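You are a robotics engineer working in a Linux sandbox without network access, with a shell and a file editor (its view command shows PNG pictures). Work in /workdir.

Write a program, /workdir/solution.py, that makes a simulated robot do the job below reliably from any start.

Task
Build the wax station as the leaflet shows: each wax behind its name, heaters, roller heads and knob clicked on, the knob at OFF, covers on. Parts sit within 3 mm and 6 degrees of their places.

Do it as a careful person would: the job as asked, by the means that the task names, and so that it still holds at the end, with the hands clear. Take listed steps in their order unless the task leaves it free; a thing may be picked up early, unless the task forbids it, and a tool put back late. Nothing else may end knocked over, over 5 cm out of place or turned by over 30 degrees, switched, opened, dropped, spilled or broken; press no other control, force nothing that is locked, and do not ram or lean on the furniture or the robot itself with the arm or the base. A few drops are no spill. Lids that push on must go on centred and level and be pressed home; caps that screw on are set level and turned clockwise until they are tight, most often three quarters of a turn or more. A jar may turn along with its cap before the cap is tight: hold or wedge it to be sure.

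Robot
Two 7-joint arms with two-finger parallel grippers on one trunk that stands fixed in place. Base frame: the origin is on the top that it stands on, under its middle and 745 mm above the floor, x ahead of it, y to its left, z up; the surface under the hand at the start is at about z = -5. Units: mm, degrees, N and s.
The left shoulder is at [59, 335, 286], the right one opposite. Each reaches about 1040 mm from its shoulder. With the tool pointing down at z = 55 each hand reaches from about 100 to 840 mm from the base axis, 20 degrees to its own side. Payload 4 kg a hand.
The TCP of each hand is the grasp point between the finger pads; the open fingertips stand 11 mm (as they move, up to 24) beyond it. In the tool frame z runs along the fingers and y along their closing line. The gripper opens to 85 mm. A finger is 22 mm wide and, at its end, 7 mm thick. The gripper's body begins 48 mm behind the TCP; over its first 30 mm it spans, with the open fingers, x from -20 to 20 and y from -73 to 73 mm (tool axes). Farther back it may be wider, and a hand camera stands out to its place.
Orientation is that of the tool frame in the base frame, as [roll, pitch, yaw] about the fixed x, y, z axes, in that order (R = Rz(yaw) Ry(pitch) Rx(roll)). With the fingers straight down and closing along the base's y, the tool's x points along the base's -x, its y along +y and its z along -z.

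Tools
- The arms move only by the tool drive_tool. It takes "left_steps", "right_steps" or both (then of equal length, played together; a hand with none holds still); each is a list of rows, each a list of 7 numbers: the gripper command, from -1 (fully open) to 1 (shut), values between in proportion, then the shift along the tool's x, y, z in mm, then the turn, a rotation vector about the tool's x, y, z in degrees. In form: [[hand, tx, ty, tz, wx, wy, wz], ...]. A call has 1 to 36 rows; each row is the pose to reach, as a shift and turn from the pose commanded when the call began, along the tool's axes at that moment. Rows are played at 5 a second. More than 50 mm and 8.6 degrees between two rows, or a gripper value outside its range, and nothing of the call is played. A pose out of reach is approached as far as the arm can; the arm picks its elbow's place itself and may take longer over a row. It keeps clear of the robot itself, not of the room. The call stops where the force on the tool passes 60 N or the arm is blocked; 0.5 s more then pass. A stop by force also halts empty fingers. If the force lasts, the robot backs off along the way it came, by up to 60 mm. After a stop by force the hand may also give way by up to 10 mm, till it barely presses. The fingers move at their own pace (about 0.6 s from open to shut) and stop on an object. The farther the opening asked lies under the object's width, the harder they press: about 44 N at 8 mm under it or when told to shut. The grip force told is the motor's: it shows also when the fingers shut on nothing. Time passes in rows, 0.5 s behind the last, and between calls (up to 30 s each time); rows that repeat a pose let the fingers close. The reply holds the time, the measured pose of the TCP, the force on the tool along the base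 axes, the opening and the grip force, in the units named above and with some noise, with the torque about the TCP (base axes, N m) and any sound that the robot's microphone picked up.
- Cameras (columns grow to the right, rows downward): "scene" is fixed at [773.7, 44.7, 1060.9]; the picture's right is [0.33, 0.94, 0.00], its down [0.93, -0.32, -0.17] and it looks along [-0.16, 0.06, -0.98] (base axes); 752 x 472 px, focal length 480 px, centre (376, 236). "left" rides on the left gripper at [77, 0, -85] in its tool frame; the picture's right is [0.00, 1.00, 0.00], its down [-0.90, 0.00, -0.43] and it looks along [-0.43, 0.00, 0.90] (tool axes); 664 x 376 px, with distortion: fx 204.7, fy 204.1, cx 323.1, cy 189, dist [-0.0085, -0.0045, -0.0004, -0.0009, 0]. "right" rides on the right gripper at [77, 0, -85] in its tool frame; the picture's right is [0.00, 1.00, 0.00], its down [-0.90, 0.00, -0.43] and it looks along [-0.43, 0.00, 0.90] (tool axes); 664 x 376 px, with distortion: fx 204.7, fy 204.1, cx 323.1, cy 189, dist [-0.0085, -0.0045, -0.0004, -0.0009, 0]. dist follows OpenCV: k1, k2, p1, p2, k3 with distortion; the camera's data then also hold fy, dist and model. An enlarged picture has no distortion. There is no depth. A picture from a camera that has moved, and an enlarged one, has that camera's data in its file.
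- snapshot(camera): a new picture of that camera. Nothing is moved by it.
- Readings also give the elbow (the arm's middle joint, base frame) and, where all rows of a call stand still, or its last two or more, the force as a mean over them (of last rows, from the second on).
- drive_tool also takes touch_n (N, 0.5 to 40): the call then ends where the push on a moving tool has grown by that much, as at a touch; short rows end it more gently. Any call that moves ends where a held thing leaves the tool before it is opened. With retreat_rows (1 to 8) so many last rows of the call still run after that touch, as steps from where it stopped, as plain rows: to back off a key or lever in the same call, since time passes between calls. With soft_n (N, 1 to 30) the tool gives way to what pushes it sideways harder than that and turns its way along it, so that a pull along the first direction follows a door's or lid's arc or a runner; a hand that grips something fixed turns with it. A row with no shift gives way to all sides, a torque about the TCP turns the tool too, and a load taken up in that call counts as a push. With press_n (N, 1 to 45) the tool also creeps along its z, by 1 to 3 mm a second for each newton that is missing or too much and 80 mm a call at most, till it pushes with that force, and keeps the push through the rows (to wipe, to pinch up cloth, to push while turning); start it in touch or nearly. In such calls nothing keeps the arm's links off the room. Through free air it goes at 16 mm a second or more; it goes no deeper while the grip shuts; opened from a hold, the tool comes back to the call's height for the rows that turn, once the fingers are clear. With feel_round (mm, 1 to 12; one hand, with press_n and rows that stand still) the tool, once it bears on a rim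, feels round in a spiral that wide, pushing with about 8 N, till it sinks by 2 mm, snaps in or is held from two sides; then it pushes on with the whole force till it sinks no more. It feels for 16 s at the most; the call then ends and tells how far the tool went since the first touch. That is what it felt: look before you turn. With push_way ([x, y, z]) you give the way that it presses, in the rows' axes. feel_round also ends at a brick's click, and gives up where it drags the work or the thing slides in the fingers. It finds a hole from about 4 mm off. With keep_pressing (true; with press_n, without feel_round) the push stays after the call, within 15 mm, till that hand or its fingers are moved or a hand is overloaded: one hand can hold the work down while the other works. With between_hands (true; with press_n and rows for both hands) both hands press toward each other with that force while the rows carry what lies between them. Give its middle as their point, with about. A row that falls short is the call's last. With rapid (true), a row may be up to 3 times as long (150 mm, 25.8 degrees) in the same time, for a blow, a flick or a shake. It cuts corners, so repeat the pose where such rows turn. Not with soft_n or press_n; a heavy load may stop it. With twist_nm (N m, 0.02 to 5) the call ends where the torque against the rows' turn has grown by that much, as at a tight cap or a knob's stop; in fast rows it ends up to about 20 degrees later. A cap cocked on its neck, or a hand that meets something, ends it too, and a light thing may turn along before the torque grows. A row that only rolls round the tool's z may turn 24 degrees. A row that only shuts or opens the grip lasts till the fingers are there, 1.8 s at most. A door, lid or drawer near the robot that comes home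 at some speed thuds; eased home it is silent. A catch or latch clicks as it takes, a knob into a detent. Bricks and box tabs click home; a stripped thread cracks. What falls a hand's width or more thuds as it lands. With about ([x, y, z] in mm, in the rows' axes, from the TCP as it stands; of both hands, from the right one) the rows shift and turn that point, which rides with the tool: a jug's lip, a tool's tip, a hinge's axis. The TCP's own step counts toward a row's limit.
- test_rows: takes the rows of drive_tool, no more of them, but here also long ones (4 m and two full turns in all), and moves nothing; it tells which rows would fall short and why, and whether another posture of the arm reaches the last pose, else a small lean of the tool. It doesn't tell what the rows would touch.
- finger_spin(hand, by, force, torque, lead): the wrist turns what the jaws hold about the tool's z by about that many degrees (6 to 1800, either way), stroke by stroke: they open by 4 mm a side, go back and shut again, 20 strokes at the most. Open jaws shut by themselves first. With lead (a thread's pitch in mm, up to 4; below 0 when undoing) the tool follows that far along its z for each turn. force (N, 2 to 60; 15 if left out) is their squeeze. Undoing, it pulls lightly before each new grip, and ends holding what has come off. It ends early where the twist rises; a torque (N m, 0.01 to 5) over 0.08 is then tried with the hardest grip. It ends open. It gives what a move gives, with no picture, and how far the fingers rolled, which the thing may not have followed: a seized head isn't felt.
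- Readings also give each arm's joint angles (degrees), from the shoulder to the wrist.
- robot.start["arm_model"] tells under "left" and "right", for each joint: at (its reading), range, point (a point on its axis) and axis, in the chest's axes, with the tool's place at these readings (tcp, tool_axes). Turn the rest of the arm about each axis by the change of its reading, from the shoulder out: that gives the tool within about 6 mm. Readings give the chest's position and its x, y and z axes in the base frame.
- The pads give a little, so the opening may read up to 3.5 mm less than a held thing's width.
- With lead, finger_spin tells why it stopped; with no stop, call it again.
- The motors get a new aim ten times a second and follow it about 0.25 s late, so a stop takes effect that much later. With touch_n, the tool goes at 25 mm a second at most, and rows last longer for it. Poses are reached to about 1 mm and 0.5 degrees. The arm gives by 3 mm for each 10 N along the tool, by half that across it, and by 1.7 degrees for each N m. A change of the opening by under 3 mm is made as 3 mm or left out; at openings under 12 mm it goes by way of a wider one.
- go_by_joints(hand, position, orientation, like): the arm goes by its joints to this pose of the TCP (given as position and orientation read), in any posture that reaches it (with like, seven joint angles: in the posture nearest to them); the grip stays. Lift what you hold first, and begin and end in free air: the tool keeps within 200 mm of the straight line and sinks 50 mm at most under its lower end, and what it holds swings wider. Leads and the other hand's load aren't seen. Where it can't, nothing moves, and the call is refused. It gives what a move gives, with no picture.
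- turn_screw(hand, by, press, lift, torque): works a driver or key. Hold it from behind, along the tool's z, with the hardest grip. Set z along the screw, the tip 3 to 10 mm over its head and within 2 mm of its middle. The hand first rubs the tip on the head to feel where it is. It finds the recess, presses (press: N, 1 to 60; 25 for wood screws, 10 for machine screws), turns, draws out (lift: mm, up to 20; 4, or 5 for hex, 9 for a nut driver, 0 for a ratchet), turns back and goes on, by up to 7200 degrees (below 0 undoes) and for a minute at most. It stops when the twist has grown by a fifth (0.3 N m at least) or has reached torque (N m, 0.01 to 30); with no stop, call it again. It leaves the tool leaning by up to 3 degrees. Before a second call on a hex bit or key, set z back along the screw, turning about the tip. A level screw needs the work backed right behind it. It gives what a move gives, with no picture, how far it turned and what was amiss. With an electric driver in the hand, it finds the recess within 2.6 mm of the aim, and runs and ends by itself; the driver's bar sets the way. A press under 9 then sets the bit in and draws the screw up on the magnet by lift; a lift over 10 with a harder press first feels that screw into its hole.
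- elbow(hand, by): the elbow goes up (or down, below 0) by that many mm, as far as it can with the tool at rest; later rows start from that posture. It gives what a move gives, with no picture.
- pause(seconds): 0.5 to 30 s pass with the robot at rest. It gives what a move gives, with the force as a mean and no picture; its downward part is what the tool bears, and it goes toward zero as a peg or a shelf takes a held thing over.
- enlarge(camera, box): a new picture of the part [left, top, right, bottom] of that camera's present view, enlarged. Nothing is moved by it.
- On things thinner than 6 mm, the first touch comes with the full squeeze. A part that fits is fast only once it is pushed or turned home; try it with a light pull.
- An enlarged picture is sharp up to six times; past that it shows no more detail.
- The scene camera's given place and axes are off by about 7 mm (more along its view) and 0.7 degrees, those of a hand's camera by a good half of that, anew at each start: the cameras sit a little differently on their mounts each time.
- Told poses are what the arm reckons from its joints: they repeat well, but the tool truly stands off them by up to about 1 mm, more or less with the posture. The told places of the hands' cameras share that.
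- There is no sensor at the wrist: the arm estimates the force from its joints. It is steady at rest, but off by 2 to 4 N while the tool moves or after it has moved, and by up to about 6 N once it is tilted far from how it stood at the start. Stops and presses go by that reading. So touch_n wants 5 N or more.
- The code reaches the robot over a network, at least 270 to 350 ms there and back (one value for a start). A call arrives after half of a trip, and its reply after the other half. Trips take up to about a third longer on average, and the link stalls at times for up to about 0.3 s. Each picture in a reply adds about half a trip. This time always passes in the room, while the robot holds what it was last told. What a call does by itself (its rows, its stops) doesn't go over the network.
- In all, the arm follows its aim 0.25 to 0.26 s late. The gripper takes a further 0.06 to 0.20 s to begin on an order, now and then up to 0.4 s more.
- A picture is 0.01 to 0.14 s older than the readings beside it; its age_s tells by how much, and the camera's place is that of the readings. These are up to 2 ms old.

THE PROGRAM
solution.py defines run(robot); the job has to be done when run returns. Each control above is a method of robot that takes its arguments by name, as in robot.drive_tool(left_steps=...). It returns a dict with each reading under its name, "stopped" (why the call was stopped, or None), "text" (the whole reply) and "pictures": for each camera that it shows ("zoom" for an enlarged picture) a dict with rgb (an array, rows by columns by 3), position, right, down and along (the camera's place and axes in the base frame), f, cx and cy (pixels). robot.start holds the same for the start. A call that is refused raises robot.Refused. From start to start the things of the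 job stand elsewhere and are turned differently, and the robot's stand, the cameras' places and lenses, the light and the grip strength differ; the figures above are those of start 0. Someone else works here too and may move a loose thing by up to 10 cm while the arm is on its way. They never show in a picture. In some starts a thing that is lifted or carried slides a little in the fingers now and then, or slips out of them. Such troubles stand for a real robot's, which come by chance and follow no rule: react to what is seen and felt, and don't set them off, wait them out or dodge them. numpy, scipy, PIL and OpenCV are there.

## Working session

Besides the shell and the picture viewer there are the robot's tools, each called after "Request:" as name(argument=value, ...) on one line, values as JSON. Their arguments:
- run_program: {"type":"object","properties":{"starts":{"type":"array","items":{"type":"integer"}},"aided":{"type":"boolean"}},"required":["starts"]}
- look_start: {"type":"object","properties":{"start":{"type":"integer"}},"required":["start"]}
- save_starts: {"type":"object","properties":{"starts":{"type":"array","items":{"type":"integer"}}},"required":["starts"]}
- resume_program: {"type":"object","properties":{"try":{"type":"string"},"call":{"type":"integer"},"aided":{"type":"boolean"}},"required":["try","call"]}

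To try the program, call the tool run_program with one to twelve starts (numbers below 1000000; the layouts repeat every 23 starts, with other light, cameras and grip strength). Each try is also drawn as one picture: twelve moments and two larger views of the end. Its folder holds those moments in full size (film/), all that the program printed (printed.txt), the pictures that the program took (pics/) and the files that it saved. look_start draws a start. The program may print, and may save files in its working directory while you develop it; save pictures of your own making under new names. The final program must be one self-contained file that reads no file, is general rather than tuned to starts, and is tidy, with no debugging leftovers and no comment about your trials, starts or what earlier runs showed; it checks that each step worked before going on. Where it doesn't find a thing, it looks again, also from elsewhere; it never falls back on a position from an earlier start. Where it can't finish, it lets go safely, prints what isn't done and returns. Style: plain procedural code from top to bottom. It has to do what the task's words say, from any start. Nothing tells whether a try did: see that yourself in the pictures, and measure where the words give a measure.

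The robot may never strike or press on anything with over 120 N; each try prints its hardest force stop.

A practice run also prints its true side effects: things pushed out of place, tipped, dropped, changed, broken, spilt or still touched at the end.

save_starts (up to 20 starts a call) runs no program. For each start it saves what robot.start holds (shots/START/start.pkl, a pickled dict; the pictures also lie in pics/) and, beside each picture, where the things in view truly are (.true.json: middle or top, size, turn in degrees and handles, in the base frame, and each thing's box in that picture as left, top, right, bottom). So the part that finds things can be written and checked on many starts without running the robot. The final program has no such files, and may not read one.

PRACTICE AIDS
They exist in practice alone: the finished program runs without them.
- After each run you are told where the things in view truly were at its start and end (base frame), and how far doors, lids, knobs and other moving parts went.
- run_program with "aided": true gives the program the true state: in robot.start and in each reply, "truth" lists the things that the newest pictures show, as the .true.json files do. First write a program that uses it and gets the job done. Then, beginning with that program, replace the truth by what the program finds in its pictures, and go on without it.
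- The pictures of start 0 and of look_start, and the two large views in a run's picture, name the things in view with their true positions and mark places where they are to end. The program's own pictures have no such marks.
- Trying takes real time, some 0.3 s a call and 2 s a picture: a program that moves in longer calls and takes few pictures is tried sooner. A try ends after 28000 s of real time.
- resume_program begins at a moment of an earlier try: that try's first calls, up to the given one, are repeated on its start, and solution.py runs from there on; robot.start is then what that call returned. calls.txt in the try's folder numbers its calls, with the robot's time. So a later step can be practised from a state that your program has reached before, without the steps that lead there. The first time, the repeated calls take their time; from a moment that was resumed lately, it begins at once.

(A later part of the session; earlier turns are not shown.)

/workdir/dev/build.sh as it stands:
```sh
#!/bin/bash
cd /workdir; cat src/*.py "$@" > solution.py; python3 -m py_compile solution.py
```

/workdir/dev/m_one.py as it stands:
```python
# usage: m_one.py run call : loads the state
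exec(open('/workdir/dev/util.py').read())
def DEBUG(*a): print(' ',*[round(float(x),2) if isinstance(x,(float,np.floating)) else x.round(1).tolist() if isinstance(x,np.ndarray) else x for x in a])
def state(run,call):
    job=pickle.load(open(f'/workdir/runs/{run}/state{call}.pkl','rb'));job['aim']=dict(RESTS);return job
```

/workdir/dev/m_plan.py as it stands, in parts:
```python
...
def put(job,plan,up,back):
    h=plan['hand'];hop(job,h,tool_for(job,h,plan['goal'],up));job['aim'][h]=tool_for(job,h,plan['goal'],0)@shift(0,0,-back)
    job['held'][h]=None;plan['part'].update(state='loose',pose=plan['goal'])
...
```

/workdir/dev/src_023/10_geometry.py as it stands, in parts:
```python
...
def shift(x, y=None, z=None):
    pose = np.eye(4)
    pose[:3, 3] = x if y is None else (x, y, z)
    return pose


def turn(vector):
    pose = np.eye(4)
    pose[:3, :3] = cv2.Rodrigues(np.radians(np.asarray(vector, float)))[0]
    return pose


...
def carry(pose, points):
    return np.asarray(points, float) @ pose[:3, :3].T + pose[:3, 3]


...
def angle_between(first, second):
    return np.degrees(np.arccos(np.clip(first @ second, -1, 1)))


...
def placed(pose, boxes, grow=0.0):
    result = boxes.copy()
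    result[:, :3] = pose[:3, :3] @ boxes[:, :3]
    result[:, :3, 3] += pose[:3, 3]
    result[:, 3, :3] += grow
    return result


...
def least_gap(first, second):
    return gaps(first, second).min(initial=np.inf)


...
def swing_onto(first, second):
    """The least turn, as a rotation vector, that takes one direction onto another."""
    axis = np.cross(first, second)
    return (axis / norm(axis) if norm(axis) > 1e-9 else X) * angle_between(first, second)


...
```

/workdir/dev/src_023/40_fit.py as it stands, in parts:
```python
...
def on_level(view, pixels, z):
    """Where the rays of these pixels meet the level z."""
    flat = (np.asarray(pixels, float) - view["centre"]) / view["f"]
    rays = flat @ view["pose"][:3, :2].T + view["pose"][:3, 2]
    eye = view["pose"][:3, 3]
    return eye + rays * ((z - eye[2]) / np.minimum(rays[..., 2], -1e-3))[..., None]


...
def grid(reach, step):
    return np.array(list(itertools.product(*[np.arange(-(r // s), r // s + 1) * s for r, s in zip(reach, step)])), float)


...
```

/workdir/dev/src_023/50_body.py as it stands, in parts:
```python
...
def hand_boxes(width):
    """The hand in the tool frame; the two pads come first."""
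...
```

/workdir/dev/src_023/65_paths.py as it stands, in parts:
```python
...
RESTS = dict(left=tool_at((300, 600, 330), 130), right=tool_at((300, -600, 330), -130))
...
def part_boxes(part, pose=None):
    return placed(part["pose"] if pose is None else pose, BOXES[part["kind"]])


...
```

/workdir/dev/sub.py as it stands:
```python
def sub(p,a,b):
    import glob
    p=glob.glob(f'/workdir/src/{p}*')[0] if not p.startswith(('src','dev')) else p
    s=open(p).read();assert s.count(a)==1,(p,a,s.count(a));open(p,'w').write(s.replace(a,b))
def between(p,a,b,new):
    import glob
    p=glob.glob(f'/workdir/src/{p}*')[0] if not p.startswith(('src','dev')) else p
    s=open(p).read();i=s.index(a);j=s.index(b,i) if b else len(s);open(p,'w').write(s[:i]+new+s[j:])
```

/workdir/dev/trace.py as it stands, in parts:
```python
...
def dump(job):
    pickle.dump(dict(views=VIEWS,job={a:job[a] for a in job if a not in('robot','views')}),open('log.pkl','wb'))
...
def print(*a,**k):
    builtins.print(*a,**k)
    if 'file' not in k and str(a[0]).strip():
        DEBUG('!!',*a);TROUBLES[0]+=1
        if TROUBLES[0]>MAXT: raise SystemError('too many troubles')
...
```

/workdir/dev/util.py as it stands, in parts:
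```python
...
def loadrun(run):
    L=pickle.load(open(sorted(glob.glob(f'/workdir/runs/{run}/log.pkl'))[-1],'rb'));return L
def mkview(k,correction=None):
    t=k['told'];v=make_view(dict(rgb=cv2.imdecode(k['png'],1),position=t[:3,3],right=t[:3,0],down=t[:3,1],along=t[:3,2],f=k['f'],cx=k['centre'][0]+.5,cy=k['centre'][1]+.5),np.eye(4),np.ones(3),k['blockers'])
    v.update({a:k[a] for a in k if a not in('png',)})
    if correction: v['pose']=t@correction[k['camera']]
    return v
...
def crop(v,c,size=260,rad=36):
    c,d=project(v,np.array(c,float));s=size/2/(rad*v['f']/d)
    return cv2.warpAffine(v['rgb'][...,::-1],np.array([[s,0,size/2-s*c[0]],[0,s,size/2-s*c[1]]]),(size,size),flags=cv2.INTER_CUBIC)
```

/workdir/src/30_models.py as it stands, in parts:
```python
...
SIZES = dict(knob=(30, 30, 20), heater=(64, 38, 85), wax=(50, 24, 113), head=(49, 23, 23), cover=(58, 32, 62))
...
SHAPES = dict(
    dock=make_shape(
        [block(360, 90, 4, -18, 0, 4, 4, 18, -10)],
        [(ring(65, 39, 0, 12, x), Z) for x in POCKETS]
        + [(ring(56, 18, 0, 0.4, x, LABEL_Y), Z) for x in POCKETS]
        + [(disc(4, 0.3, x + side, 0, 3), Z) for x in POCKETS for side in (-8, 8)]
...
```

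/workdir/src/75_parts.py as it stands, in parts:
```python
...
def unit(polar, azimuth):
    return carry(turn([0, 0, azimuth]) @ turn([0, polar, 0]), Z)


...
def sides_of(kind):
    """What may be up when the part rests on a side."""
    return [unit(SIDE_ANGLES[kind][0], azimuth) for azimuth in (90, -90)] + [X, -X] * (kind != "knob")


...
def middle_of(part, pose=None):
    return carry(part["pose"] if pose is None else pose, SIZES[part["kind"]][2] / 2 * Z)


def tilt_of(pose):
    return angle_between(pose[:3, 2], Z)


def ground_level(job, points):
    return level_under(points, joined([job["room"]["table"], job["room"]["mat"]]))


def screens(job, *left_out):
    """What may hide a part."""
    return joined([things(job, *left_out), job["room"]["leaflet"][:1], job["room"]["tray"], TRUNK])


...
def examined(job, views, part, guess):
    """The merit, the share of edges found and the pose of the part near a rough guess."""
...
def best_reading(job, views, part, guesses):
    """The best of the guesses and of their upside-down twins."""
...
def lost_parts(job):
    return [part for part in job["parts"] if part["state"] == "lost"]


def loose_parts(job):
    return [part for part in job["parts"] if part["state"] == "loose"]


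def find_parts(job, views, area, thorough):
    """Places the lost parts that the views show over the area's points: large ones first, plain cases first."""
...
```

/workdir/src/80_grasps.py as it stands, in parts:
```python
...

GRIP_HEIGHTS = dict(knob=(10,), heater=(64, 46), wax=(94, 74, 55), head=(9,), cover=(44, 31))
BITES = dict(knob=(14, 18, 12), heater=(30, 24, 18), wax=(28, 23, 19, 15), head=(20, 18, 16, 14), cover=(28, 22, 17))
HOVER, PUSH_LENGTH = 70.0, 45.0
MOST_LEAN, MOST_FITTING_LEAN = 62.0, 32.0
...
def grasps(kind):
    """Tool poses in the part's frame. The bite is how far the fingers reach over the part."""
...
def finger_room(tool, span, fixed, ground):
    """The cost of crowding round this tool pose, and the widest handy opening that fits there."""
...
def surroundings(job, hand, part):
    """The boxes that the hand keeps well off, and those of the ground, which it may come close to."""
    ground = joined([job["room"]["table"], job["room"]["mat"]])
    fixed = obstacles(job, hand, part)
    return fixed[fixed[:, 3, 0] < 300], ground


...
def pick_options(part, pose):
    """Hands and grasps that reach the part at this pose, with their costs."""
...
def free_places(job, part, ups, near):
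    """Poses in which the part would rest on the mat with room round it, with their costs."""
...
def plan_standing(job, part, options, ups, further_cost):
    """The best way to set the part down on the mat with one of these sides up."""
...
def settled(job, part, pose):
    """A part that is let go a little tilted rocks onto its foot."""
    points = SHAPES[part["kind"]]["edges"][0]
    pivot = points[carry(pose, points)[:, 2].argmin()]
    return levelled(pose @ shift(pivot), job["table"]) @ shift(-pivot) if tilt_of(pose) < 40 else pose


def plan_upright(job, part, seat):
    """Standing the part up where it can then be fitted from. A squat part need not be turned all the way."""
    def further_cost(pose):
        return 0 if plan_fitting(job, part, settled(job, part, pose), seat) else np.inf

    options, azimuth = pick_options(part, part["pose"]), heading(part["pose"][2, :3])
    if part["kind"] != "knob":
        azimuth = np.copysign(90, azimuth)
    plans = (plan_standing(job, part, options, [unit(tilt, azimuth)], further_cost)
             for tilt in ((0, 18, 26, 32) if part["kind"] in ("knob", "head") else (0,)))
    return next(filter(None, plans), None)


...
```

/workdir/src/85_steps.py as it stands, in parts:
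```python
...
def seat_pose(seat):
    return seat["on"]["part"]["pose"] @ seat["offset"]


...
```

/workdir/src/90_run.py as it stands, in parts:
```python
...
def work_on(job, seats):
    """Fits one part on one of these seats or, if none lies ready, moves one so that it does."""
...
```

```bash
cd /workdir && cat > /tmp/e.py <<'E'
exec(open('/workdir/dev/sub.py').read())
sub('80','''HOVER, PUSH_LENGTH''','''RELEASE_TILTS = dict(knob=(0, 18, 26), heater=(0,), wax=(0,), head=(0, 18, 26, 32), cover=(0,))
HOVER, PUSH_LENGTH''')
sub('80','''    plans = (plan_standing(job, part, options, [unit(tilt, azimuth)], further_cost)
             for tilt in ((0, 18, 26, 32) if part["kind"] in ("knob", "head") else (0,)))
''','''    plans = (plan_standing(job, part, options, [unit(tilt, azimuth)], further_cost)
             for tilt in RELEASE_TILTS[part["kind"]])
''')
sub('80','''    def further_cost(pose):
        for one in pick_options(part, pose):
            if one["cost"] < 105 and angle_between(one["grasp"]["pose"][:3, 2], -Z) < 46:
''','''    tilt = max(RELEASE_TILTS[part["kind"]])

    def further_cost(pose):
        for one in pick_options(part, pose):
            if one["cost"] < 105 + tilt and angle_between(one["grasp"]["pose"][:3, 2], -Z) < 46 + tilt:
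''')
E
python3 /tmp/e.py
cat > dev/m_mc.py <<'E'
# usage: m_mc.py kind n [seed]: drops one part at random in mid-job states and plans till it is fitted
A=sys_argv=__import__('sys').argv[1:];__import__('sys').argv[1:]=[]
exec(open('/workdir/dev/m_plan.py').read())
def set_down(job,plan): put(job,plan,25,HOVER);p=plan['part'];p['pose']=settled(job,p,p['pose']);LOG.append(('up' if tilt_of(p['pose'])<5 else 'lay')+('' if p is P else ':'+p['kind']))
def push(job,plan): plan['part']['pose']=plan['goal'];LOG.append('push')
def DEBUG(*a): pass
kind=A[0];F=[]
for f in sorted(glob.glob('/workdir/runs/02[12]*/state*.pkl')):
    if os.path.getsize(f)>0: F.append(f)
def case(seed):
    rng=np.random.default_rng(seed)
    while 1:
        f=rng.choice(F);job=pickle.load(open(f,'rb'));job['aim']=dict(RESTS)
        seats=next((u for s in job['steps'] if (u:=[x for x in s if not x['done']])),None)
        if seats and seats[0]['name'].endswith(kind) and seats[0]['part'] is None: break
    for p in job['parts']: p['tried']=[]
    C=[p for p in loose_parts(job) if p['name']==seats[0]['name']];P=C[rng.integers(len(C))]
    for p in C:
        if p is not P: p['name']='other '+p['name']
    ups=[Z]+sides_of(kind)[:2]*2+sides_of(kind)[2:3]*(kind!='head')+[-Z]*(kind in('knob','heater','cover'))
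    a,b=P['pose'][:3,3].copy(),seat_pose(seats[0])[:3,3]
    while 1:
        up=ups[rng.integers(len(ups))];c=a+(b-a)*rng.random()+rng.normal(0,45,3)
        T=job['table']@shift(carry(inv(job['table']),c)*(1,1,0))@turn([0,0,rng.random()*360])@turn(swing_onto(up,Z))@shift(0,0,-SIZES[kind][2]/2)
        pts=carry(T,SHAPES[kind]['edges'][0]);T=shift(0,0,(ground_level(job,pts)-pts[:,2]).max())@T
        if least_gap(part_boxes(P,T),screens(job,P))>0 and carry(inv(job['table']),middle_of(P,T))[1]>-135: break
    P['pose']=T
    return job,P,seats[:1]
if 'LIB' not in globals():
  res={};worst=0
  for seed in range(int(A[2]) if len(A)>2 else 0,int(A[1])):
    job,P,seats=case(seed);LOG=[];d=(carry(inv(job['dock']['pose']),middle_of(P)).round(),round(tilt_of(P['pose'])),round(least_gap(part_boxes(P),screens(job,P))))
    for _ in range(7):
        t=time.time()
        try: work_on(job,seats)
        except RuntimeError as e: LOG.append('!'+str(e));break
        finally: worst=max(worst,time.time()-t)
        if seats[0]['done']: break
    else: LOG.append('!loop')
    res[' '.join(LOG)]=res.get(' '.join(LOG),0)+1
    if LOG and LOG[-1][0]=='!': print(seed,d,LOG,flush=True)
  print(kind,res,'worst %.0f s'%worst)
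E
(python3 dev/m_mc.py head 40 > /tmp/o1 2>&1 &  python3 dev/m_mc.py knob 40 > /tmp/o2 2>&1; wait); cat /tmp/o1 /tmp/o2
```

```text
0 (array([-279.,  -68.,  -10.]), 130, 4) ['up:head', 'push', 'push', 'up:head', 'up:head', 'push', '!no roller head can be taken']
1 (array([-219.,   11.,  -11.]), 130, 13) ['push', 'push', '!no roller head can be taken']
3 (array([-274.,   -5.,  -10.]), 130, 34) ['push', 'push', '!no roller head can be taken']
5 (array([-274.,  -68.,  -10.]), 130, 26) ['push', 'up:head', '!no roller head can be taken']
6 (array([-25., -90., -10.]), 130, 9) ['push', '!no roller head can be taken']
7 (array([-232.,   22.,  -10.]), 130, 22) ['push', 'push', '!no roller head can be taken']
9 (array([-258.,  -57.,  -11.]), 130, 10) ['push', 'up:head', 'push', 'up:head', '!no roller head can be taken']
10 (array([-264.,  -38.,  -11.]), 130, 49) ['push', 'push', '!no roller head can be taken']
11 (array([-329.,  -86.,  -10.]), 130, 9) ['push', 'up:head', 'up:head', '!no roller head can be taken']
12 (array([-206.,  -61.,  -10.]), 130, 21) ['push', '!no roller head can be taken']
13 (array([-223., -121.,  -10.]), 130, 50) ['!no roller head can be taken']
14 (array([-117., -105.,  -10.]), 130, 27) ['push', '!no roller head can be taken']
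16 (array([-190.,  -98.,  -10.]), 130, 26) ['push', 'up:head', '!no roller head can be taken']
17 (array([-132.,  -74.,  -10.]), 130, 1) ['push', 'push', '!no roller head can be taken']
18 (array([-212.,  -47.,  -10.]), 130, 21) ['push', 'push', '!no roller head can be taken']
19 (array([-229.,  -33.,  -10.]), 130, 34) ['up:head', 'push', 'push', '!no roller head can be taken']
20 (array([-191.,  -84.,  -10.]), 130, 14) ['push', '!no roller head can be taken']
22 (array([-281.,  -72.,  -10.]), 130, 11) ['push', 'up:head', '!no roller head can be taken']
23 (array([-246.,    3.,  -10.]), 130, 4) ['push', 'push', 'push', '!no roller head can be taken']
24 (array([-225.,  -36.,  -11.]), 130, 34) ['push', 'push', '!no roller head can be taken']
25 (array([-238., -112.,  -10.]), 130, 26) ['up:head', 'up:head', 'up:head', '!no roller head can be taken']
26 (array([-238., -100.,  -10.]), 130, 58) ['!no roller head can be taken']
28 (array([-264., -124.,  -10.]), 130, 58) ['!no roller head can be taken']
29 (array([-215.,  -47.,   -9.]), 130, 24) ['push', 'push', '!no roller head can be taken']
30 (array([-148., -127.,  -11.]), 130, 25) ['push', '!no roller head can be taken']
32 (array([ 18., -90., -10.]), 130, 19) ['push', '!no roller head can be taken']
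33 (array([ -21., -129.,  -10.]), 130, 54) ['!no roller head can be taken']
34 (array([-135., -103.,  -11.]), 130, 21) ['push', 'up:head', '!no roller head can be taken']
36 (array([-172.,  -74.,  -11.]), 130, 7) ['push', 'push', '!no roller head can be taken']
37 (array([-266.,  -60.,  -10.]), 130, 3) ['up:head', 'push', 'push', 'up:head', 'up:head', '!no roller head can be taken']
38 (array([-246.,   34.,  -11.]), 130, 36) ['push', '!no roller head can be taken']
39 (array([-256.,  -68.,  -10.]), 130, 45) ['push', '!no roller head can be taken']
head {'up:head push push up:head up:head push !no roller head can be taken': 1, 'push push !no roller head can be taken': 9, '': 5, 'push push up': 2, 'push up:head !no roller head can be taken': 4, 'push !no roller head can be taken': 8, 'push up:head push up:head !no roller head can be taken': 1, 'push up:head up:head !no roller head can be taken': 1, '!no roller head can be taken': 4, 'up:head push push !no roller head can be taken': 1, 'up': 1, 'push push push !no roller head can be taken': 1, 'up:head up:head up:head !no roller head can be taken': 1, 'up:head push push up:head up:head !no roller head can be taken': 1} worst 10 s
knob {'': 9, 'lay up': 11, 'push lay up': 5, 'up:cover push lay up': 1, 'up': 12, 'push up': 2} worst 3 s
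```

```bash
cd /workdir && cat > /tmp/a.py <<'E'
import sys;sys.argv[1:]=['head'];LIB=1
exec(open('/workdir/dev/m_mc.py').read())
job,P,seats=case(13)
G=[g for g in grasps('head') if g['span']==49 and 50<angle_between(g['pose'][:3,2],-Z)<95]
print([(round(angle_between(g['pose'][:3,2],-Z)),g['bite']) for g in G[:14]],len(G))
from collections import Counter
C=Counter();ex=[]
for c,pose in free_places(job,P,sides_of('head')[:1],P['pose'][:3,3]):
    for o in pick_options(P,pose):
        a=round(angle_between(o['grasp']['pose'][:3,2],-Z))
        if a<80:
            t=pose@o['grasp']['pose'];fx,gr=surroundings(job,o['hand'],P);fr=finger_room(t,o['grasp']['span'],fx,gr)
            C[(a,o['grasp']['bite'],o['grasp']['span'],'camup' if t[2,0]>0 else 'camdown',round(least_gap(placed(t,hand_boxes(49)),gr)),round(least_gap(placed(t,hand_boxes(49)[4:]),gr)/4)*4,fr[1] is not None)]+=1
            if fr[1]: ex.append((round(o['cost']),round(fr[0])))
for k in sorted(C):
    if k[4]>-8: print(k,C[k])
print(sorted(ex)[:30])
E
python3 /tmp/a.py
```

```text
[(90, 20), (90, 18), (90, 16), (90, 14), (75, 20), (75, 18), (75, 16), (75, 14), (68, 20), (68, 18), (68, 16), (68, 14), (60, 20), (60, 18)] 64
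(68, 14, 49, 'camup', 1, 4, False) 17
(68, 16, 49, 'camup', 0, 4, False) 17
(68, 18, 49, 'camup', -1, 4, False) 15
(68, 20, 49, 'camup', -2, 0, False) 15
(75, 14, 49, 'camup', 1, 4, False) 41
(75, 16, 49, 'camup', 0, 4, False) 41
(75, 18, 49, 'camup', -1, 4, False) 41
(75, 20, 49, 'camup', -2, 0, False) 41
[]
```

```bash
cd /workdir && cat > /tmp/e.py <<'E'
exec(open('/workdir/dev/sub.py').read())
sub('80','head=(9,), cover','head=(9, 7), cover')
sub('80','head=(20, 18, 16, 14)','head=(20, 18, 16, 14, 11)')
E
python3 /tmp/e.py; python3 /tmp/a.py | grep -v False
```

```text
[(90, 20), (90, 18), (90, 16), (90, 14), (90, 11), (90, 20), (90, 18), (90, 16), (90, 14), (90, 11), (75, 20), (75, 18), (75, 16), (75, 14)] 160
(68, 11, 49, 'camup', 4, 8, True) 7
(75, 11, 49, 'camup', 3, 8, True) 16
(75, 11, 49, 'camup', 4, 8, True) 16
[(120, 0), (120, 0), (120, 0), (120, 0), (121, 0), (121, 0), (122, 0), (122, 0), (122, 0), (122, 1), (123, 0), (123, 0), (124, 0), (124, 0), (125, 0), (125, 1), (130, 0), (130, 6), (130, 18), (132, 0), (132, 1), (133, 0), (133, 0), (133, 0), (133, 0), (133, 18), (136, 0), (136, 0), (136, 0), (136, 1)]
```

```bash
cd /workdir && (timeout 550 python3 dev/m_mc.py head 20 > /tmp/o1 2>&1 &  timeout 550 python3 dev/m_mc.py head 40 20 > /tmp/o2 2>&1; wait); cat /tmp/o1 /tmp/o2 | cut -c1-400
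```

```text
head {'up:head push lay up': 1, 'push lay up': 2, '': 2, 'lay up': 14, 'up': 1} worst 3 s
head {'lay up': 10, 'up': 4, 'push lay up': 2, '': 3, 'up:head lay up': 1} worst 4 s
```

```bash
cd /workdir && (timeout 550 python3 dev/m_mc.py heater 70 > /tmp/o1 2>&1 &  timeout 550 python3 dev/m_mc.py wax 70 > /tmp/o2 2>&1; wait); cat /tmp/o1 /tmp/o2 | cut -c1-400
```

```text
heater {'push lay up': 1, 'up:heater lay up': 1, '': 17, 'up': 23, 'lay up': 17, 'push up': 2, 'lay': 8, 'lay:heater push lay up': 1} worst 2 s
17 (array([153., 179., -14.]), 90, 0) ['!no honey wax can be taken']
42 (array([279., 248.,  29.]), 0, 1) ['up:wax', '!no honey wax can be taken']
wax {'lay up': 9, 'up': 30, 'push lay up': 1, '': 20, 'lay': 8, '!no honey wax can be taken': 1, 'up:wax !no honey wax can be taken': 1} worst 3 s
```

```bash
cd /workdir && (timeout 550 python3 dev/m_mc.py cover 70 > /tmp/o1 2>&1 &  timeout 550 python3 dev/m_mc.py head 110 40 > /tmp/o2 2>&1; wait); cat /tmp/o1 /tmp/o2 | cut -c1-400
```

```text
cover {'lay up': 22, 'up': 22, '': 13, 'lay': 9, 'push lay up': 2, 'push up': 1, 'push': 1} worst 3 s
head {'': 12, 'lay up': 40, 'up': 7, 'push up': 3, 'push lay up': 8} worst 4 s
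```

```bash
cd /workdir && cat > dev/m_seek.py <<'E'
# usage: m_seek.py run lastview... : repeats local seeks offline
exec(open('/workdir/dev/m_one.py').read())
L=loadrun(sys.argv[1])
ends=[int(a) for a in sys.argv[2:]] or [i for i,k in enumerate(L['views']) if k['camera']=='scene' and i>27 and L['views'][i-1]['camera']!='scene' and L['views'][i+1]['camera']!='scene']
for e in ends:
    job=pickle.loads(L['views'][e]['state']);V=[mkview(k) for k in L['views'][e-4:e+1]]
    if not lost_parts(job): continue
    last=on_level(V[-1],np.array(V[-1]['rgb'].shape[1::-1])/2,20);print(e,[p['name'] for p in lost_parts(job)]);t=time.time()
    for th in (False,True): find_parts(job,V,last+grid((170,170,0),(4,4,1)),th)
    print('    -> lost',[p['name'] for p in lost_parts(job)],'%.0f s'%(time.time()-t),[(p['pose'][:3,2].round(1)) for p in loose_parts(job) if p['kind']=='cover' and tilt_of(p['pose'])>9])
E
python3 dev/m_seek.py 023_start5 457 465 491 506; python3 dev/m_seek.py 023_start13 141 165 179; grep -n "roller head [12] " runs/023_start5/debug.txt | cut -c1-90 | head
```

```text
457 ['azure wax', 'cover']
  cover 1 [530.3, 326.0, 14.9] 88.04 0.91 0.72
  azure wax 0 [528.4, 140.9, 53.7] 0.28 0.0 0.0
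  azure wax 1 [533.5, 129.5, 24.4] 90.96 0.0 0.0
  azure wax 1 [533.1, 147.9, 23.7] 88.98 0.0 0.0
  azure wax 1 [530.0, 110.5, 41.4] 91.11 0.45 0.29
  azure wax 1 [534.0, 154.4, 42.9] 90.0 0.36 0.24
  azure wax 1 [521.9, 154.8, 21.2] 101.08 0.0 0.0
  azure wax 2 [533.5, 129.5, 24.4] 90.96 0.0 0.0
  azure wax 2 [533.1, 147.9, 23.7] 88.98 0.0 0.0
  azure wax 2 [517.8, 145.7, 49.3] 177.9 0.0 0.0
  azure wax 2 [528.8, 125.0, 42.6] 67.13 0.0 0.0
  azure wax 2 [533.6, 142.8, 36.5] 70.17 0.0 0.0
  azure wax 2 [534.2, 125.6, 38.1] 113.99 0.0 0.0
  azure wax 2 [536.8, 158.7, 43.7] 85.02 0.0 0.0
  azure wax 2 [529.8, 158.5, 40.3] 71.12 0.0 0.0
  azure wax 2 [536.7, 127.1, 42.5] 89.38 0.44 0.31
    -> lost ['azure wax'] 7 s [array([-0.7,  0.7,  0. ])]
465 ['azure wax', 'cover']
  cover 0 [577.8, 243.0, 28.9] 0.28 1.04 0.81
  azure wax 0 [527.0, 130.4, 54.1] 0.28 0.0 0.0
  azure wax 1 [532.5, 104.6, 20.9] 94.43 0.0 0.0
  azure wax 1 [533.4, 127.3, 25.6] 90.58 0.0 0.0
  azure wax 1 [530.3, 159.4, 26.1] 94.22 0.0 0.0
  azure wax 1 [531.8, 144.0, 28.7] 96.6 0.0 0.0
  azure wax 1 [529.2, 126.2, 24.3] 90.11 0.0 0.0
  azure wax 1 [524.6, 112.2, 22.6] 109.66 0.0 0.0
  azure wax 2 [533.4, 110.4, 39.6] 109.93 0.0 0.0
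  azure wax 2 [532.5, 104.6, 20.9] 94.43 0.0 0.0
  azure wax 2 [529.9, 114.3, 41.5] 67.44 0.0 0.0
  azure wax 2 [529.6, 134.8, 36.9] 112.63 0.0 0.0
  azure wax 2 [534.0, 142.1, 37.2] 108.98 0.0 0.0
  azure wax 2 [529.6, 128.2, 51.0] 134.93 0.0 0.0
  azure wax 2 [521.2, 132.3, 55.3] 178.18 0.0 0.0
  azure wax 2 [533.7, 125.7, 36.3] 105.08 0.0 0.0
  azure wax 2 [533.4, 127.3, 25.6] 90.58 0.0 0.0
    -> lost ['azure wax'] 9 s [array([ 0.7, -0.7, -0.1])]
491 ['azure wax', 'cover']
  azure wax 0 [525.8, 122.3, 55.2] 0.28 0.0 0.0
  azure wax 0 [529.5, 134.7, 75.8] 0.28 0.31 0.15
  azure wax 0 [527.2, 133.0, 54.3] 0.28 0.0 0.0
  cover 0 [493.1, 127.6, 133.6] 179.6 0.89 0.71
  azure wax 1 [533.4, 91.1, 22.8] 90.26 0.0 0.0
  azure wax 1 [537.7, 110.4, 42.7] 89.27 0.51 0.39
  azure wax 1 [536.2, 138.4, 44.0] 90.39 0.6 0.48
  azure wax 1 [528.5, 105.5, 25.8] 84.96 0.0 0.0
  azure wax 1 [535.8, 151.2, 44.0] 91.98 0.56 0.46
  azure wax 1 [530.7, 151.6, 21.7] 91.49 0.0 0.0
  azure wax 2 [536.4, 141.3, 42.1] 109.2 0.0 0.0
  azure wax 2 [536.0, 123.9, 44.9] 67.45 0.0 0.0
  azure wax 2 [534.8, 104.4, 36.8] 109.36 0.0 0.0
  azure wax 2 [533.4, 91.1, 22.8] 90.26 0.0 0.0
  azure wax 2 [538.6, 107.5, 42.4] 66.62 0.0 0.0
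  azure wax 2 [539.9, 115.2, 64.0] 68.18 0.0 0.0
  azure wax 2 [540.7, 113.1, 54.9] 46.45 0.0 0.0
  azure wax 2 [531.6, 130.6, 86.1] 0.28 0.33 0.16
  azure wax 2 [535.4, 126.9, 43.8] 67.41 0.0 0.0
    -> lost ['azure wax'] 13 s [array([-0.,  0., -1.])]
506 ['azure wax', 'cover']
  azure wax 0 [541.1, 127.2, 54.9] 0.28 0.0 0.0
  azure wax 0 [540.5, 144.1, 54.9] 0.28 0.0 0.0
  azure wax 0 [521.0, 137.9, 51.4] 0.28 0.0 0.0
  cover 0 [539.7, -1.7, 25.3] 4.97 0.0 0.0
  cover 0 [481.0, 50.6, 28.1] 0.28 0.0 0.0
  cover 0 [545.3, -5.1, 51.8] 0.28 0.42 0.25
  azure wax 1 [532.1, 104.6, 23.0] 91.49 0.0 0.0
  azure wax 1 [538.1, 131.2, 42.7] 91.13 0.59 0.48
  azure wax 1 [530.2, 115.7, 22.5] 91.32 0.0 0.0
  azure wax 1 [535.8, 150.7, 44.8] 90.26 0.49 0.37
  azure wax 1 [529.0, 151.0, 20.4] 88.82 0.0 0.0
  azure wax 1 [523.6, 117.9, 22.0] 104.16 0.0 0.0
  cover 1 [491.6, 130.7, 132.4] 90.1 0.82 0.63
  azure wax 2 [538.4, 107.3, 45.0] 88.27 0.55 0.43
  azure wax 2 [536.4, 130.0, 42.1] 113.07 0.0 0.0
  azure wax 2 [535.8, 123.5, 40.5] 112.73 0.0 0.0
  azure wax 2 [536.2, 93.4, 25.7] 89.39 0.0 0.0
  azure wax 2 [538.3, 112.3, 49.8] 133.83 0.0 0.0
  azure wax 2 [535.9, 105.2, 50.1] 137.18 0.0 0.0
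  azure wax 2 [528.0, 126.8, 23.0] 92.01 0.0 0.0
  azure wax 2 [531.9, 115.0, 23.5] 89.03 0.0 0.0
  azure wax 2 [536.2, 132.1, 47.7] 125.16 0.0 0.0
    -> lost ['azure wax'] 15 s [array([ 0., -1., -0.])]
141 ['cover']
  cover 1 [489.6, 275.7, 18.3] 91.01 0.83 0.65
    -> lost [] 1 s [array([ 0.6,  0.8, -0. ])]
165 ['cover']
  cover 0 [595.9, 266.8, 32.8] 0.14 1.13 0.9
    -> lost [] 1 s [array([ 0.8, -0.6, -0. ])]
179 ['cover']
  cover 0 [598.8, 175.7, 33.2] 0.14 1.02 0.79
    -> lost [] 1 s [array([ 0.8, -0.6, -0. ])]
443:c1175 v363 t2400 r2670 roller head 1 [561.1 -196.1 8.0] 133.84 1.07 0.87
480:c1286 v397 t2651 r2924 roller head 1 [405.6 -294.9 5.2] 128.62 0.0 0.0
481:c1286 v397 t2651 r2924 roller head 1 [411.9 -294.5 8.0] 130.03 1.01 0.81
500:c1345 v417 t2758 r3060 roller head 1 [448.1 -239.5 8.0] 130.3 1.08 0.88
510:c1387 v427 t2851 r3157 roller head 1 [413.0 -293.7 7.8] 130.08 1.02 0.82
```

```bash
cd /workdir && python3 - <<'E'
exec(open('/workdir/dev/sub.py').read())
sub('dev/x_drop.py',"    finally:\n        seen={}","    finally:\n        pickle.dump(TRUTH,open('truth.pkl','wb'));seen={}")
exec(open('/workdir/dev/m_one.py').read())
print([p['pose'][:3,2].round(1) for p in loose_parts(state('023_start5',1524)) if p['kind']=='cover'])
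print([p['pose'][:3,2].round(1) for p in loose_parts(state('023_start13',500)) if p['kind']=='cover'])
E
python3 dev/m_find.py runs/021* runs/022* ; dev/build.sh dev/trace.py dev/x_drop.py
```

```text
[array([ 0.7, -0.7, -0.1])]
[array([-0., -0.,  1.]), array([-0., -0.,  1.]), array([ 0.8, -0.6, -0. ])]
021_start10 17 s lost [] weak  false 
021_start12 23 s lost [] weak  false 
021_start15 17 s lost [] weak  false 
021_start3 14 s lost [] weak  false 
021_start43 18 s lost [] weak roll0.67 roll0.61 roll0.64 roll0.65 false 
021_start8 18 s lost [] weak cove0.67 roll0.65 false 
022_start0 14 s lost [] weak roll0.66 false 
022_start11 16 s lost [] weak  false heat0.39
022_start14 15 s lost [] weak  false 
022_start16 16 s lost [] weak  false 
022_start18 17 s lost [] weak  false 
022_start4 20 s lost [] weak  false 
```

```bash
cd /workdir && cat > /tmp/e.py <<'E'
exec(open('/workdir/dev/sub.py').read())
between('75','def best_reading','def ranked','''def best_reading(job, views, part, guesses):
    """The best of the guesses and of their look-alikes: upside down or, for the squarish cover, on any side."""
    middle = shift(0, 0, (SIZES[part["kind"]][2] - 8 * (part["kind"] == "wax")) / 2)
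    results = []
    for guess in guesses:
        results.append(examined(job, views, part, guess))
        pose = results[-1][2] if results[-1][1] > 0.3 else guess
        for angle in (90, 180, 270) if part["kind"] == "cover" else (180,):
            results.append(examined(job, views, part, pose @ middle @ turn(angle * Y) @ inv(middle)))
    return max(results, key=lambda result: result[0], default=(0.0, 0.0, None))


''')
E
python3 /tmp/e.py; cat > /tmp/a.py <<'E'
exec(open('/workdir/dev/m_one.py').read())
ims=[]
for r,e,c in (('023_start5',457,(531.6,324.7,14.5)),('023_start13',141,(485,275,18)),('023_start5',506,(493,127,135)),('023_start5',491,(493,127,135)),('023_start5',514,(493,127,135))):
    L=loadrun(r);job=pickle.loads(L['views'][e]['state']);V=[mkview(k) for k in L['views'][e-4:e+1]]
    for p in lost_parts(job):
        if p['kind']!='cover':p['state']='x'
    ims.append(np.hstack([crop(v,c,200,55) for v in V]))
    P=lost_parts(job)[0]
    for th in (False,True): find_parts(job,V,np.array(c)+grid((60,60,0),(4,4,1)),th)
    m=shift(0,0,31)
    print(r,e,[np.round(examined(job,V,P,P['pose']@m@turn(a*Y)@inv(m))[:2],2).tolist() for a in (0,90,180,270)],P['pose'][:3,2].round(1))
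cv2.imwrite('pics/b2.png',np.vstack(ims[1:3]))
E
python3 /tmp/a.py
```

```text
  cover 1 [530.3, 326.0, 14.9] 88.08 0.91 0.72
023_start5 457 [[0.91, 0.72], [0.72, 0.54], [0.76, 0.44], [0.66, 0.56]] [-0.7  0.7  0. ]
  cover 1 [486.4, 273.8, 18.1] 90.96 1.0 0.81
023_start13 141 [[0.99, 0.8], [0.83, 0.65], [0.67, 0.35], [0.59, 0.33]] [ 0.8 -0.6 -0. ]
  cover 0 [537.6, 136.8, 35.3] 0.28 0.0 0.0
  cover 0 [480.0, 132.4, 32.5] 0.28 0.0 0.0
  cover 0 [491.3, 113.4, 134.9] 91.7 0.45 0.31
  cover 1 [491.9, 130.8, 132.2] 90.03 0.81 0.63
023_start5 506 [[0.82, 0.63], [0.0, 0.0], [0.64, 0.36], [0.59, 0.28]] [ 0. -1. -0.]
  cover 0 [493.1, 127.6, 133.6] 179.6 0.89 0.72
023_start5 491 [[0.9, 0.72], [0.67, 0.48], [0.83, 0.48], [0.55, 0.36]] [-0.  0. -1.]
  cover 0 [476.7, 134.9, 36.1] 0.28 0.0 0.0
  cover 0 [537.2, 150.9, 35.3] 0.28 0.0 0.0
  cover 0 [495.4, 129.4, 135.2] 89.34 0.52 0.34
  cover 1 [491.4, 130.3, 132.7] 89.11 0.82 0.64
023_start5 514 [[0.82, 0.64], [0.57, 0.37], [0.64, 0.36], [0.6, 0.29]] [ 0. -1.  0.]
```

View /workdir/pics/b2.png

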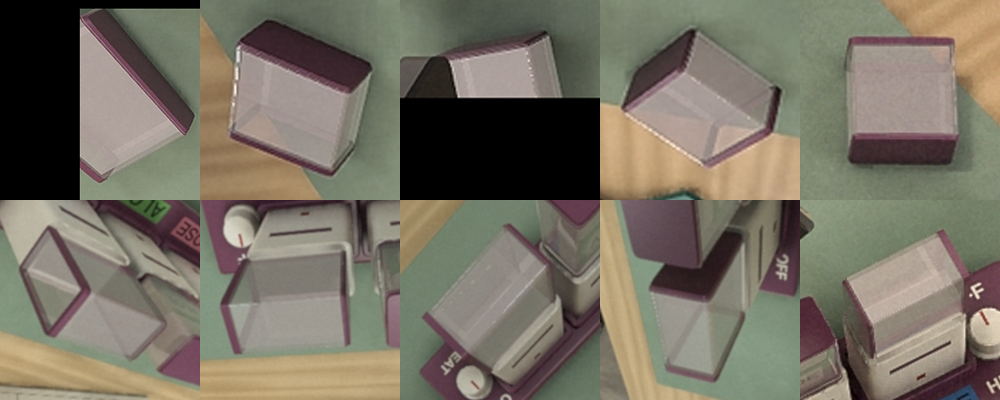

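```bash
cd /workdir && dev/build.sh dev/trace.py dev/x_drop.py
```

```text
(no output)
```

Request:
run_program(starts=[5,13,2], aided=true)

```text
start 5: the program ran to its end; ended at 3408 s after 1608 calls; force stops 0; side effects: wax head on the floor; picture: runs/024_start5/film.png
truly, at the start (base frame, mm): honey wax cartridge middle [275.0, 346.0, 47.0], turned 93.0 degrees; roller cover middle [593.0, 280.0, 30.0], turned 92.0 degrees; rose wax cartridge middle [458.0, 276.0, 55.0], turned 92.0 degrees; roller cover middle [590.0, 372.0, 30.0], turned 92.0 degrees; aloe wax cartridge middle [264.0, 268.0, 47.0], turned 113.0 degrees; roller cover middle [527.0, 293.0, 30.0], turned 91.0 degrees; azure wax cartridge middle [657.0, 284.0, 47.0], turned 50.0 degrees; roller cover middle [525.0, 370.0, 30.0], turned 92.0 degrees; cartridge heater middle [472.0, -214.0, 41.0], turned 92.0 degrees; roller head middle [607.0, -210.0, 10.0], turned 92.0 degrees; cartridge heater middle [474.0, -306.0, 41.0], turned 92.0 degrees; roller head middle [609.0, -302.0, 10.0], turned 92.0 degrees; cartridge heater middle [397.0, -216.0, 41.0], turned 92.0 degrees; roller head middle [542.0, -212.0, 10.0], turned 92.0 degrees; cartridge heater middle [399.0, -308.0, 41.0], turned 92.0 degrees; roller head middle [544.0, -304.0, 10.0], turned 92.0 degrees
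truly, at the end (base frame, mm): honey wax cartridge middle [500.0, -99.0, 87.0], turned -90.0 degrees; roller cover middle [500.0, 51.0, 135.0], turned 90.0 degrees; rose wax cartridge middle [500.0, -24.0, 87.0], turned 90.0 degrees; roller cover middle [500.0, 129.0, 135.0], turned -90.0 degrees; aloe wax cartridge middle [500.0, 52.0, 87.0], turned 90.0 degrees; roller cover middle [499.0, -100.0, 135.0], turned -90.0 degrees; azure wax cartridge middle [500.0, 129.0, 87.0], turned -90.0 degrees; roller cover middle [500.0, -24.0, 135.0], turned 90.0 degrees; cartridge heater middle [500.0, 53.0, 61.0], turned 90.0 degrees; roller head middle [1215.0, 104.0, -740.0], turned -79.0 degrees; cartridge heater middle [500.0, 129.0, 61.0], turned 90.0 degrees; roller head middle [500.0, -24.0, 147.0], turned -90.0 degrees; cartridge heater middle [500.0, -23.0, 61.0], turned 90.0 degrees; roller head middle [500.0, 52.0, 147.0], turned -90.0 degrees; cartridge heater middle [500.0, -99.0, 61.0], turned 90.0 degrees; roller head middle [500.0, 129.0, 147.0], turned 90.0 degrees
Trying again, as the knob slipped out of the fingers.
Trying again, as the knob slipped out of the fingers.
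Trying again, as the fingers missed the knob.
Trying again, as the fingers missed the knob.
Trying again, as the fingers missed the knob.
Trying again, as the fingers missed the knob.
Trying again, as the fingers missed the knob.
Trying again, as the knob is not where it was.
Trying again, as the fingers missed the knob.
Trying again, as the fingers missed the knob.
Trying again, as the fingers missed the knob.
Trying again, as the fingers missed the knob.
Trying again, as the heater slipped out of the fingers.
Trying again, as the heater slipped out of the fingers.
Trying again, as the heater slipped out of the fingers.
Trying again, as the heater is not where it was.
Trying again, as the rose wax slipped out of the fingers.
Trying again, as the azure wax slipped out of the fingers.
Trying again, as the azure wax is not home.
Trying again, as the roller head slipped out of the fingers.
Trying again, as the roller head slipped out of the fingers.
Trying again, as the roller head slipped out of the fingers.
Trying again, as the roller head slipped out of the fingers.
Trying again, as no roller head can be taken.
Trying again, as no roller head can be taken.
Trying again, as no roller head can be taken.
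Trying again, as no roller head can be taken.
Trying again, as no roller head can be taken.
Trying again, as no roller head can be taken.
Trying again, as no roller head can be taken.
Trying again, as no roller head can be taken.
Trying again, as the cover slipped out of the fingers.
Trying again, as the cover slipped out of the fingers.
Not done: knob at OFF, roller head at HONEY.

start 13: the program ran to its end; ended at 1482 s after 769 calls; force stops 0; side effects: none; picture: runs/024_start13/film.png
truly, at the start (base frame, mm): honey wax cartridge middle [365.0, 151.0, 58.0], turned -171.0 degrees; roller cover middle [599.0, 175.0, 33.0], turned 93.0 degrees; rose wax cartridge middle [478.0, 298.0, 58.0], turned -66.0 degrees; roller cover middle [595.0, 267.0, 33.0], turned 93.0 degrees; aloe wax cartridge middle [356.0, 296.0, 58.0], turned -88.0 degrees; roller cover middle [523.0, 156.0, 33.0], turned 161.0 degrees; azure wax cartridge middle [596.0, 82.0, 58.0], turned -135.0 degrees; roller cover middle [530.0, 264.0, 33.0], turned 93.0 degrees; cartridge heater middle [487.0, -320.0, 44.0], turned 93.0 degrees; roller head middle [622.0, -314.0, 13.0], turned 93.0 degrees; cartridge heater middle [491.0, -412.0, 44.0], turned 93.0 degrees; roller head middle [626.0, -406.0, 13.0], turned 93.0 degrees; cartridge heater middle [412.0, -324.0, 44.0], turned 93.0 degrees; roller head middle [557.0, -317.0, 13.0], turned 93.0 degrees; cartridge heater middle [416.0, -416.0, 44.0], turned 93.0 degrees; roller head middle [561.0, -409.0, 13.0], turned 93.0 degrees
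truly, at the end (base frame, mm): honey wax cartridge middle [512.0, -206.0, 90.0], turned -87.0 degrees; roller cover middle [509.0, -130.0, 138.0], turned 92.0 degrees; rose wax cartridge middle [509.0, -130.0, 90.0], turned -87.0 degrees; roller cover middle [502.0, 22.0, 138.0], turned 92.0 degrees; aloe wax cartridge middle [506.0, -54.0, 90.0], turned -87.0 degrees; roller cover middle [505.0, -55.0, 138.0], turned -87.0 degrees; azure wax cartridge middle [502.0, 23.0, 90.0], turned -87.0 degrees; roller cover middle [513.0, -206.0, 138.0], turned -87.0 degrees; cartridge heater middle [502.0, 22.0, 64.0], turned 93.0 degrees; roller head middle [502.0, 23.0, 150.0], turned 93.0 degrees; cartridge heater middle [505.0, -54.0, 64.0], turned 93.0 degrees; roller head middle [510.0, -130.0, 151.0], turned 93.0 degrees; cartridge heater middle [509.0, -130.0, 64.0], turned 93.0 degrees; roller head middle [512.0, -206.0, 150.0], turned 93.0 degrees; cartridge heater middle [512.0, -206.0, 64.0], turned 93.0 degrees; roller head middle [506.0, -54.0, 150.0], turned 92.0 degrees
Trying again, as the heater slipped out of the fingers.
Trying again, as the heater slipped out of the fingers.
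Trying again, as the azure wax slipped out of the fingers.
Trying again, as the roller head slipped out of the fingers.
Trying again, as the roller head slipped out of the fingers.
Trying again, as the roller head is not where it was.
Trying again, as the roller head is not where it was.
Trying again, as the cover slipped out of the fingers.
Trying again, as the cover slipped out of the fingers.
Trying again, as the cover slipped out of the fingers.
The wax station is built.

start 2: the program ran to its end; ended at 2054 s after 1015 calls; force stops 0; side effects: none; picture: runs/024_start2/film.png
truly, at the start (base frame, mm): honey wax cartridge middle [333.0, 317.0, 52.0], turned -15.0 degrees; roller cover middle [627.0, 175.0, 35.0], turned 84.0 degrees; rose wax cartridge middle [414.0, 114.0, 60.0], turned 156.0 degrees; roller cover middle [636.0, 267.0, 35.0], turned 84.0 degrees; aloe wax cartridge middle [439.0, 201.0, 60.0], turned 106.0 degrees; roller cover middle [562.0, 182.0, 35.0], turned 84.0 degrees; azure wax cartridge middle [493.0, 300.0, 60.0], turned -58.0 degrees; roller cover middle [571.0, 273.0, 35.0], turned 84.0 degrees; cartridge heater middle [442.0, -298.0, 46.0], turned 84.0 degrees; roller head middle [576.0, -312.0, 15.0], turned 84.0 degrees; cartridge heater middle [432.0, -390.0, 46.0], turned 84.0 degrees; roller head middle [567.0, -404.0, 15.0], turned 84.0 degrees; cartridge heater middle [367.0, -291.0, 46.0], turned 84.0 degrees; roller head middle [511.0, -306.0, 15.0], turned 84.0 degrees; cartridge heater middle [358.0, -382.0, 46.0], turned 84.0 degrees; roller head middle [496.0, -379.0, 15.0], turned -103.0 degrees
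truly, at the end (base frame, mm): honey wax cartridge middle [484.0, -189.0, 92.0], turned 84.0 degrees; roller cover middle [500.0, -37.0, 140.0], turned -97.0 degrees; rose wax cartridge middle [491.0, -113.0, 92.0], turned 84.0 degrees; roller cover middle [483.0, -188.0, 140.0], turned 85.0 degrees; aloe wax cartridge middle [500.0, -37.0, 92.0], turned 84.0 degrees; roller cover middle [508.0, 38.0, 140.0], turned 84.0 degrees; azure wax cartridge middle [508.0, 38.0, 92.0], turned -96.0 degrees; roller cover middle [492.0, -113.0, 140.0], turned 84.0 degrees; cartridge heater middle [507.0, 38.0, 66.0], turned 84.0 degrees; roller head middle [501.0, -37.0, 152.0], turned 84.0 degrees; cartridge heater middle [500.0, -38.0, 66.0], turned 84.0 degrees; roller head middle [508.0, 38.0, 153.0], turned 84.0 degrees; cartridge heater middle [484.0, -189.0, 66.0], turned 84.0 degrees; roller head middle [484.0, -189.0, 152.0], turned -96.0 degrees; cartridge heater middle [492.0, -113.0, 66.0], turned -96.0 degrees; roller head middle [491.0, -113.0, 152.0], turned -96.0 degrees
Trying again, as the knob slipped out of the fingers.
Trying again, as the knob slipped out of the fingers.
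Trying again, as the heater slipped out of the fingers.
Trying again, as the heater slipped out of the fingers.
Trying again, as the heater is not where it was.
Trying again, as the aloe wax slipped out of the fingers.
Trying again, as the rose wax slipped out of the fingers.
Trying again, as the roller head slipped out of the fingers.
Trying again, as the roller head slipped out of the fingers.
Trying again, as the roller head slipped out of the fingers.
Trying again, as the cover slipped out of the fingers.
Trying again, as the cover slipped out of the fingers.
Trying again, as the cover slipped out of the fingers.
Trying again, as something was moved.
Trying again, as the cover is not where it was.
Trying again, as something was moved.
Trying again, as the cover slipped out of the fingers.
Trying again, as the cover is not home.
Trying again, as the cover is not where it was.
The wax station is built.
```

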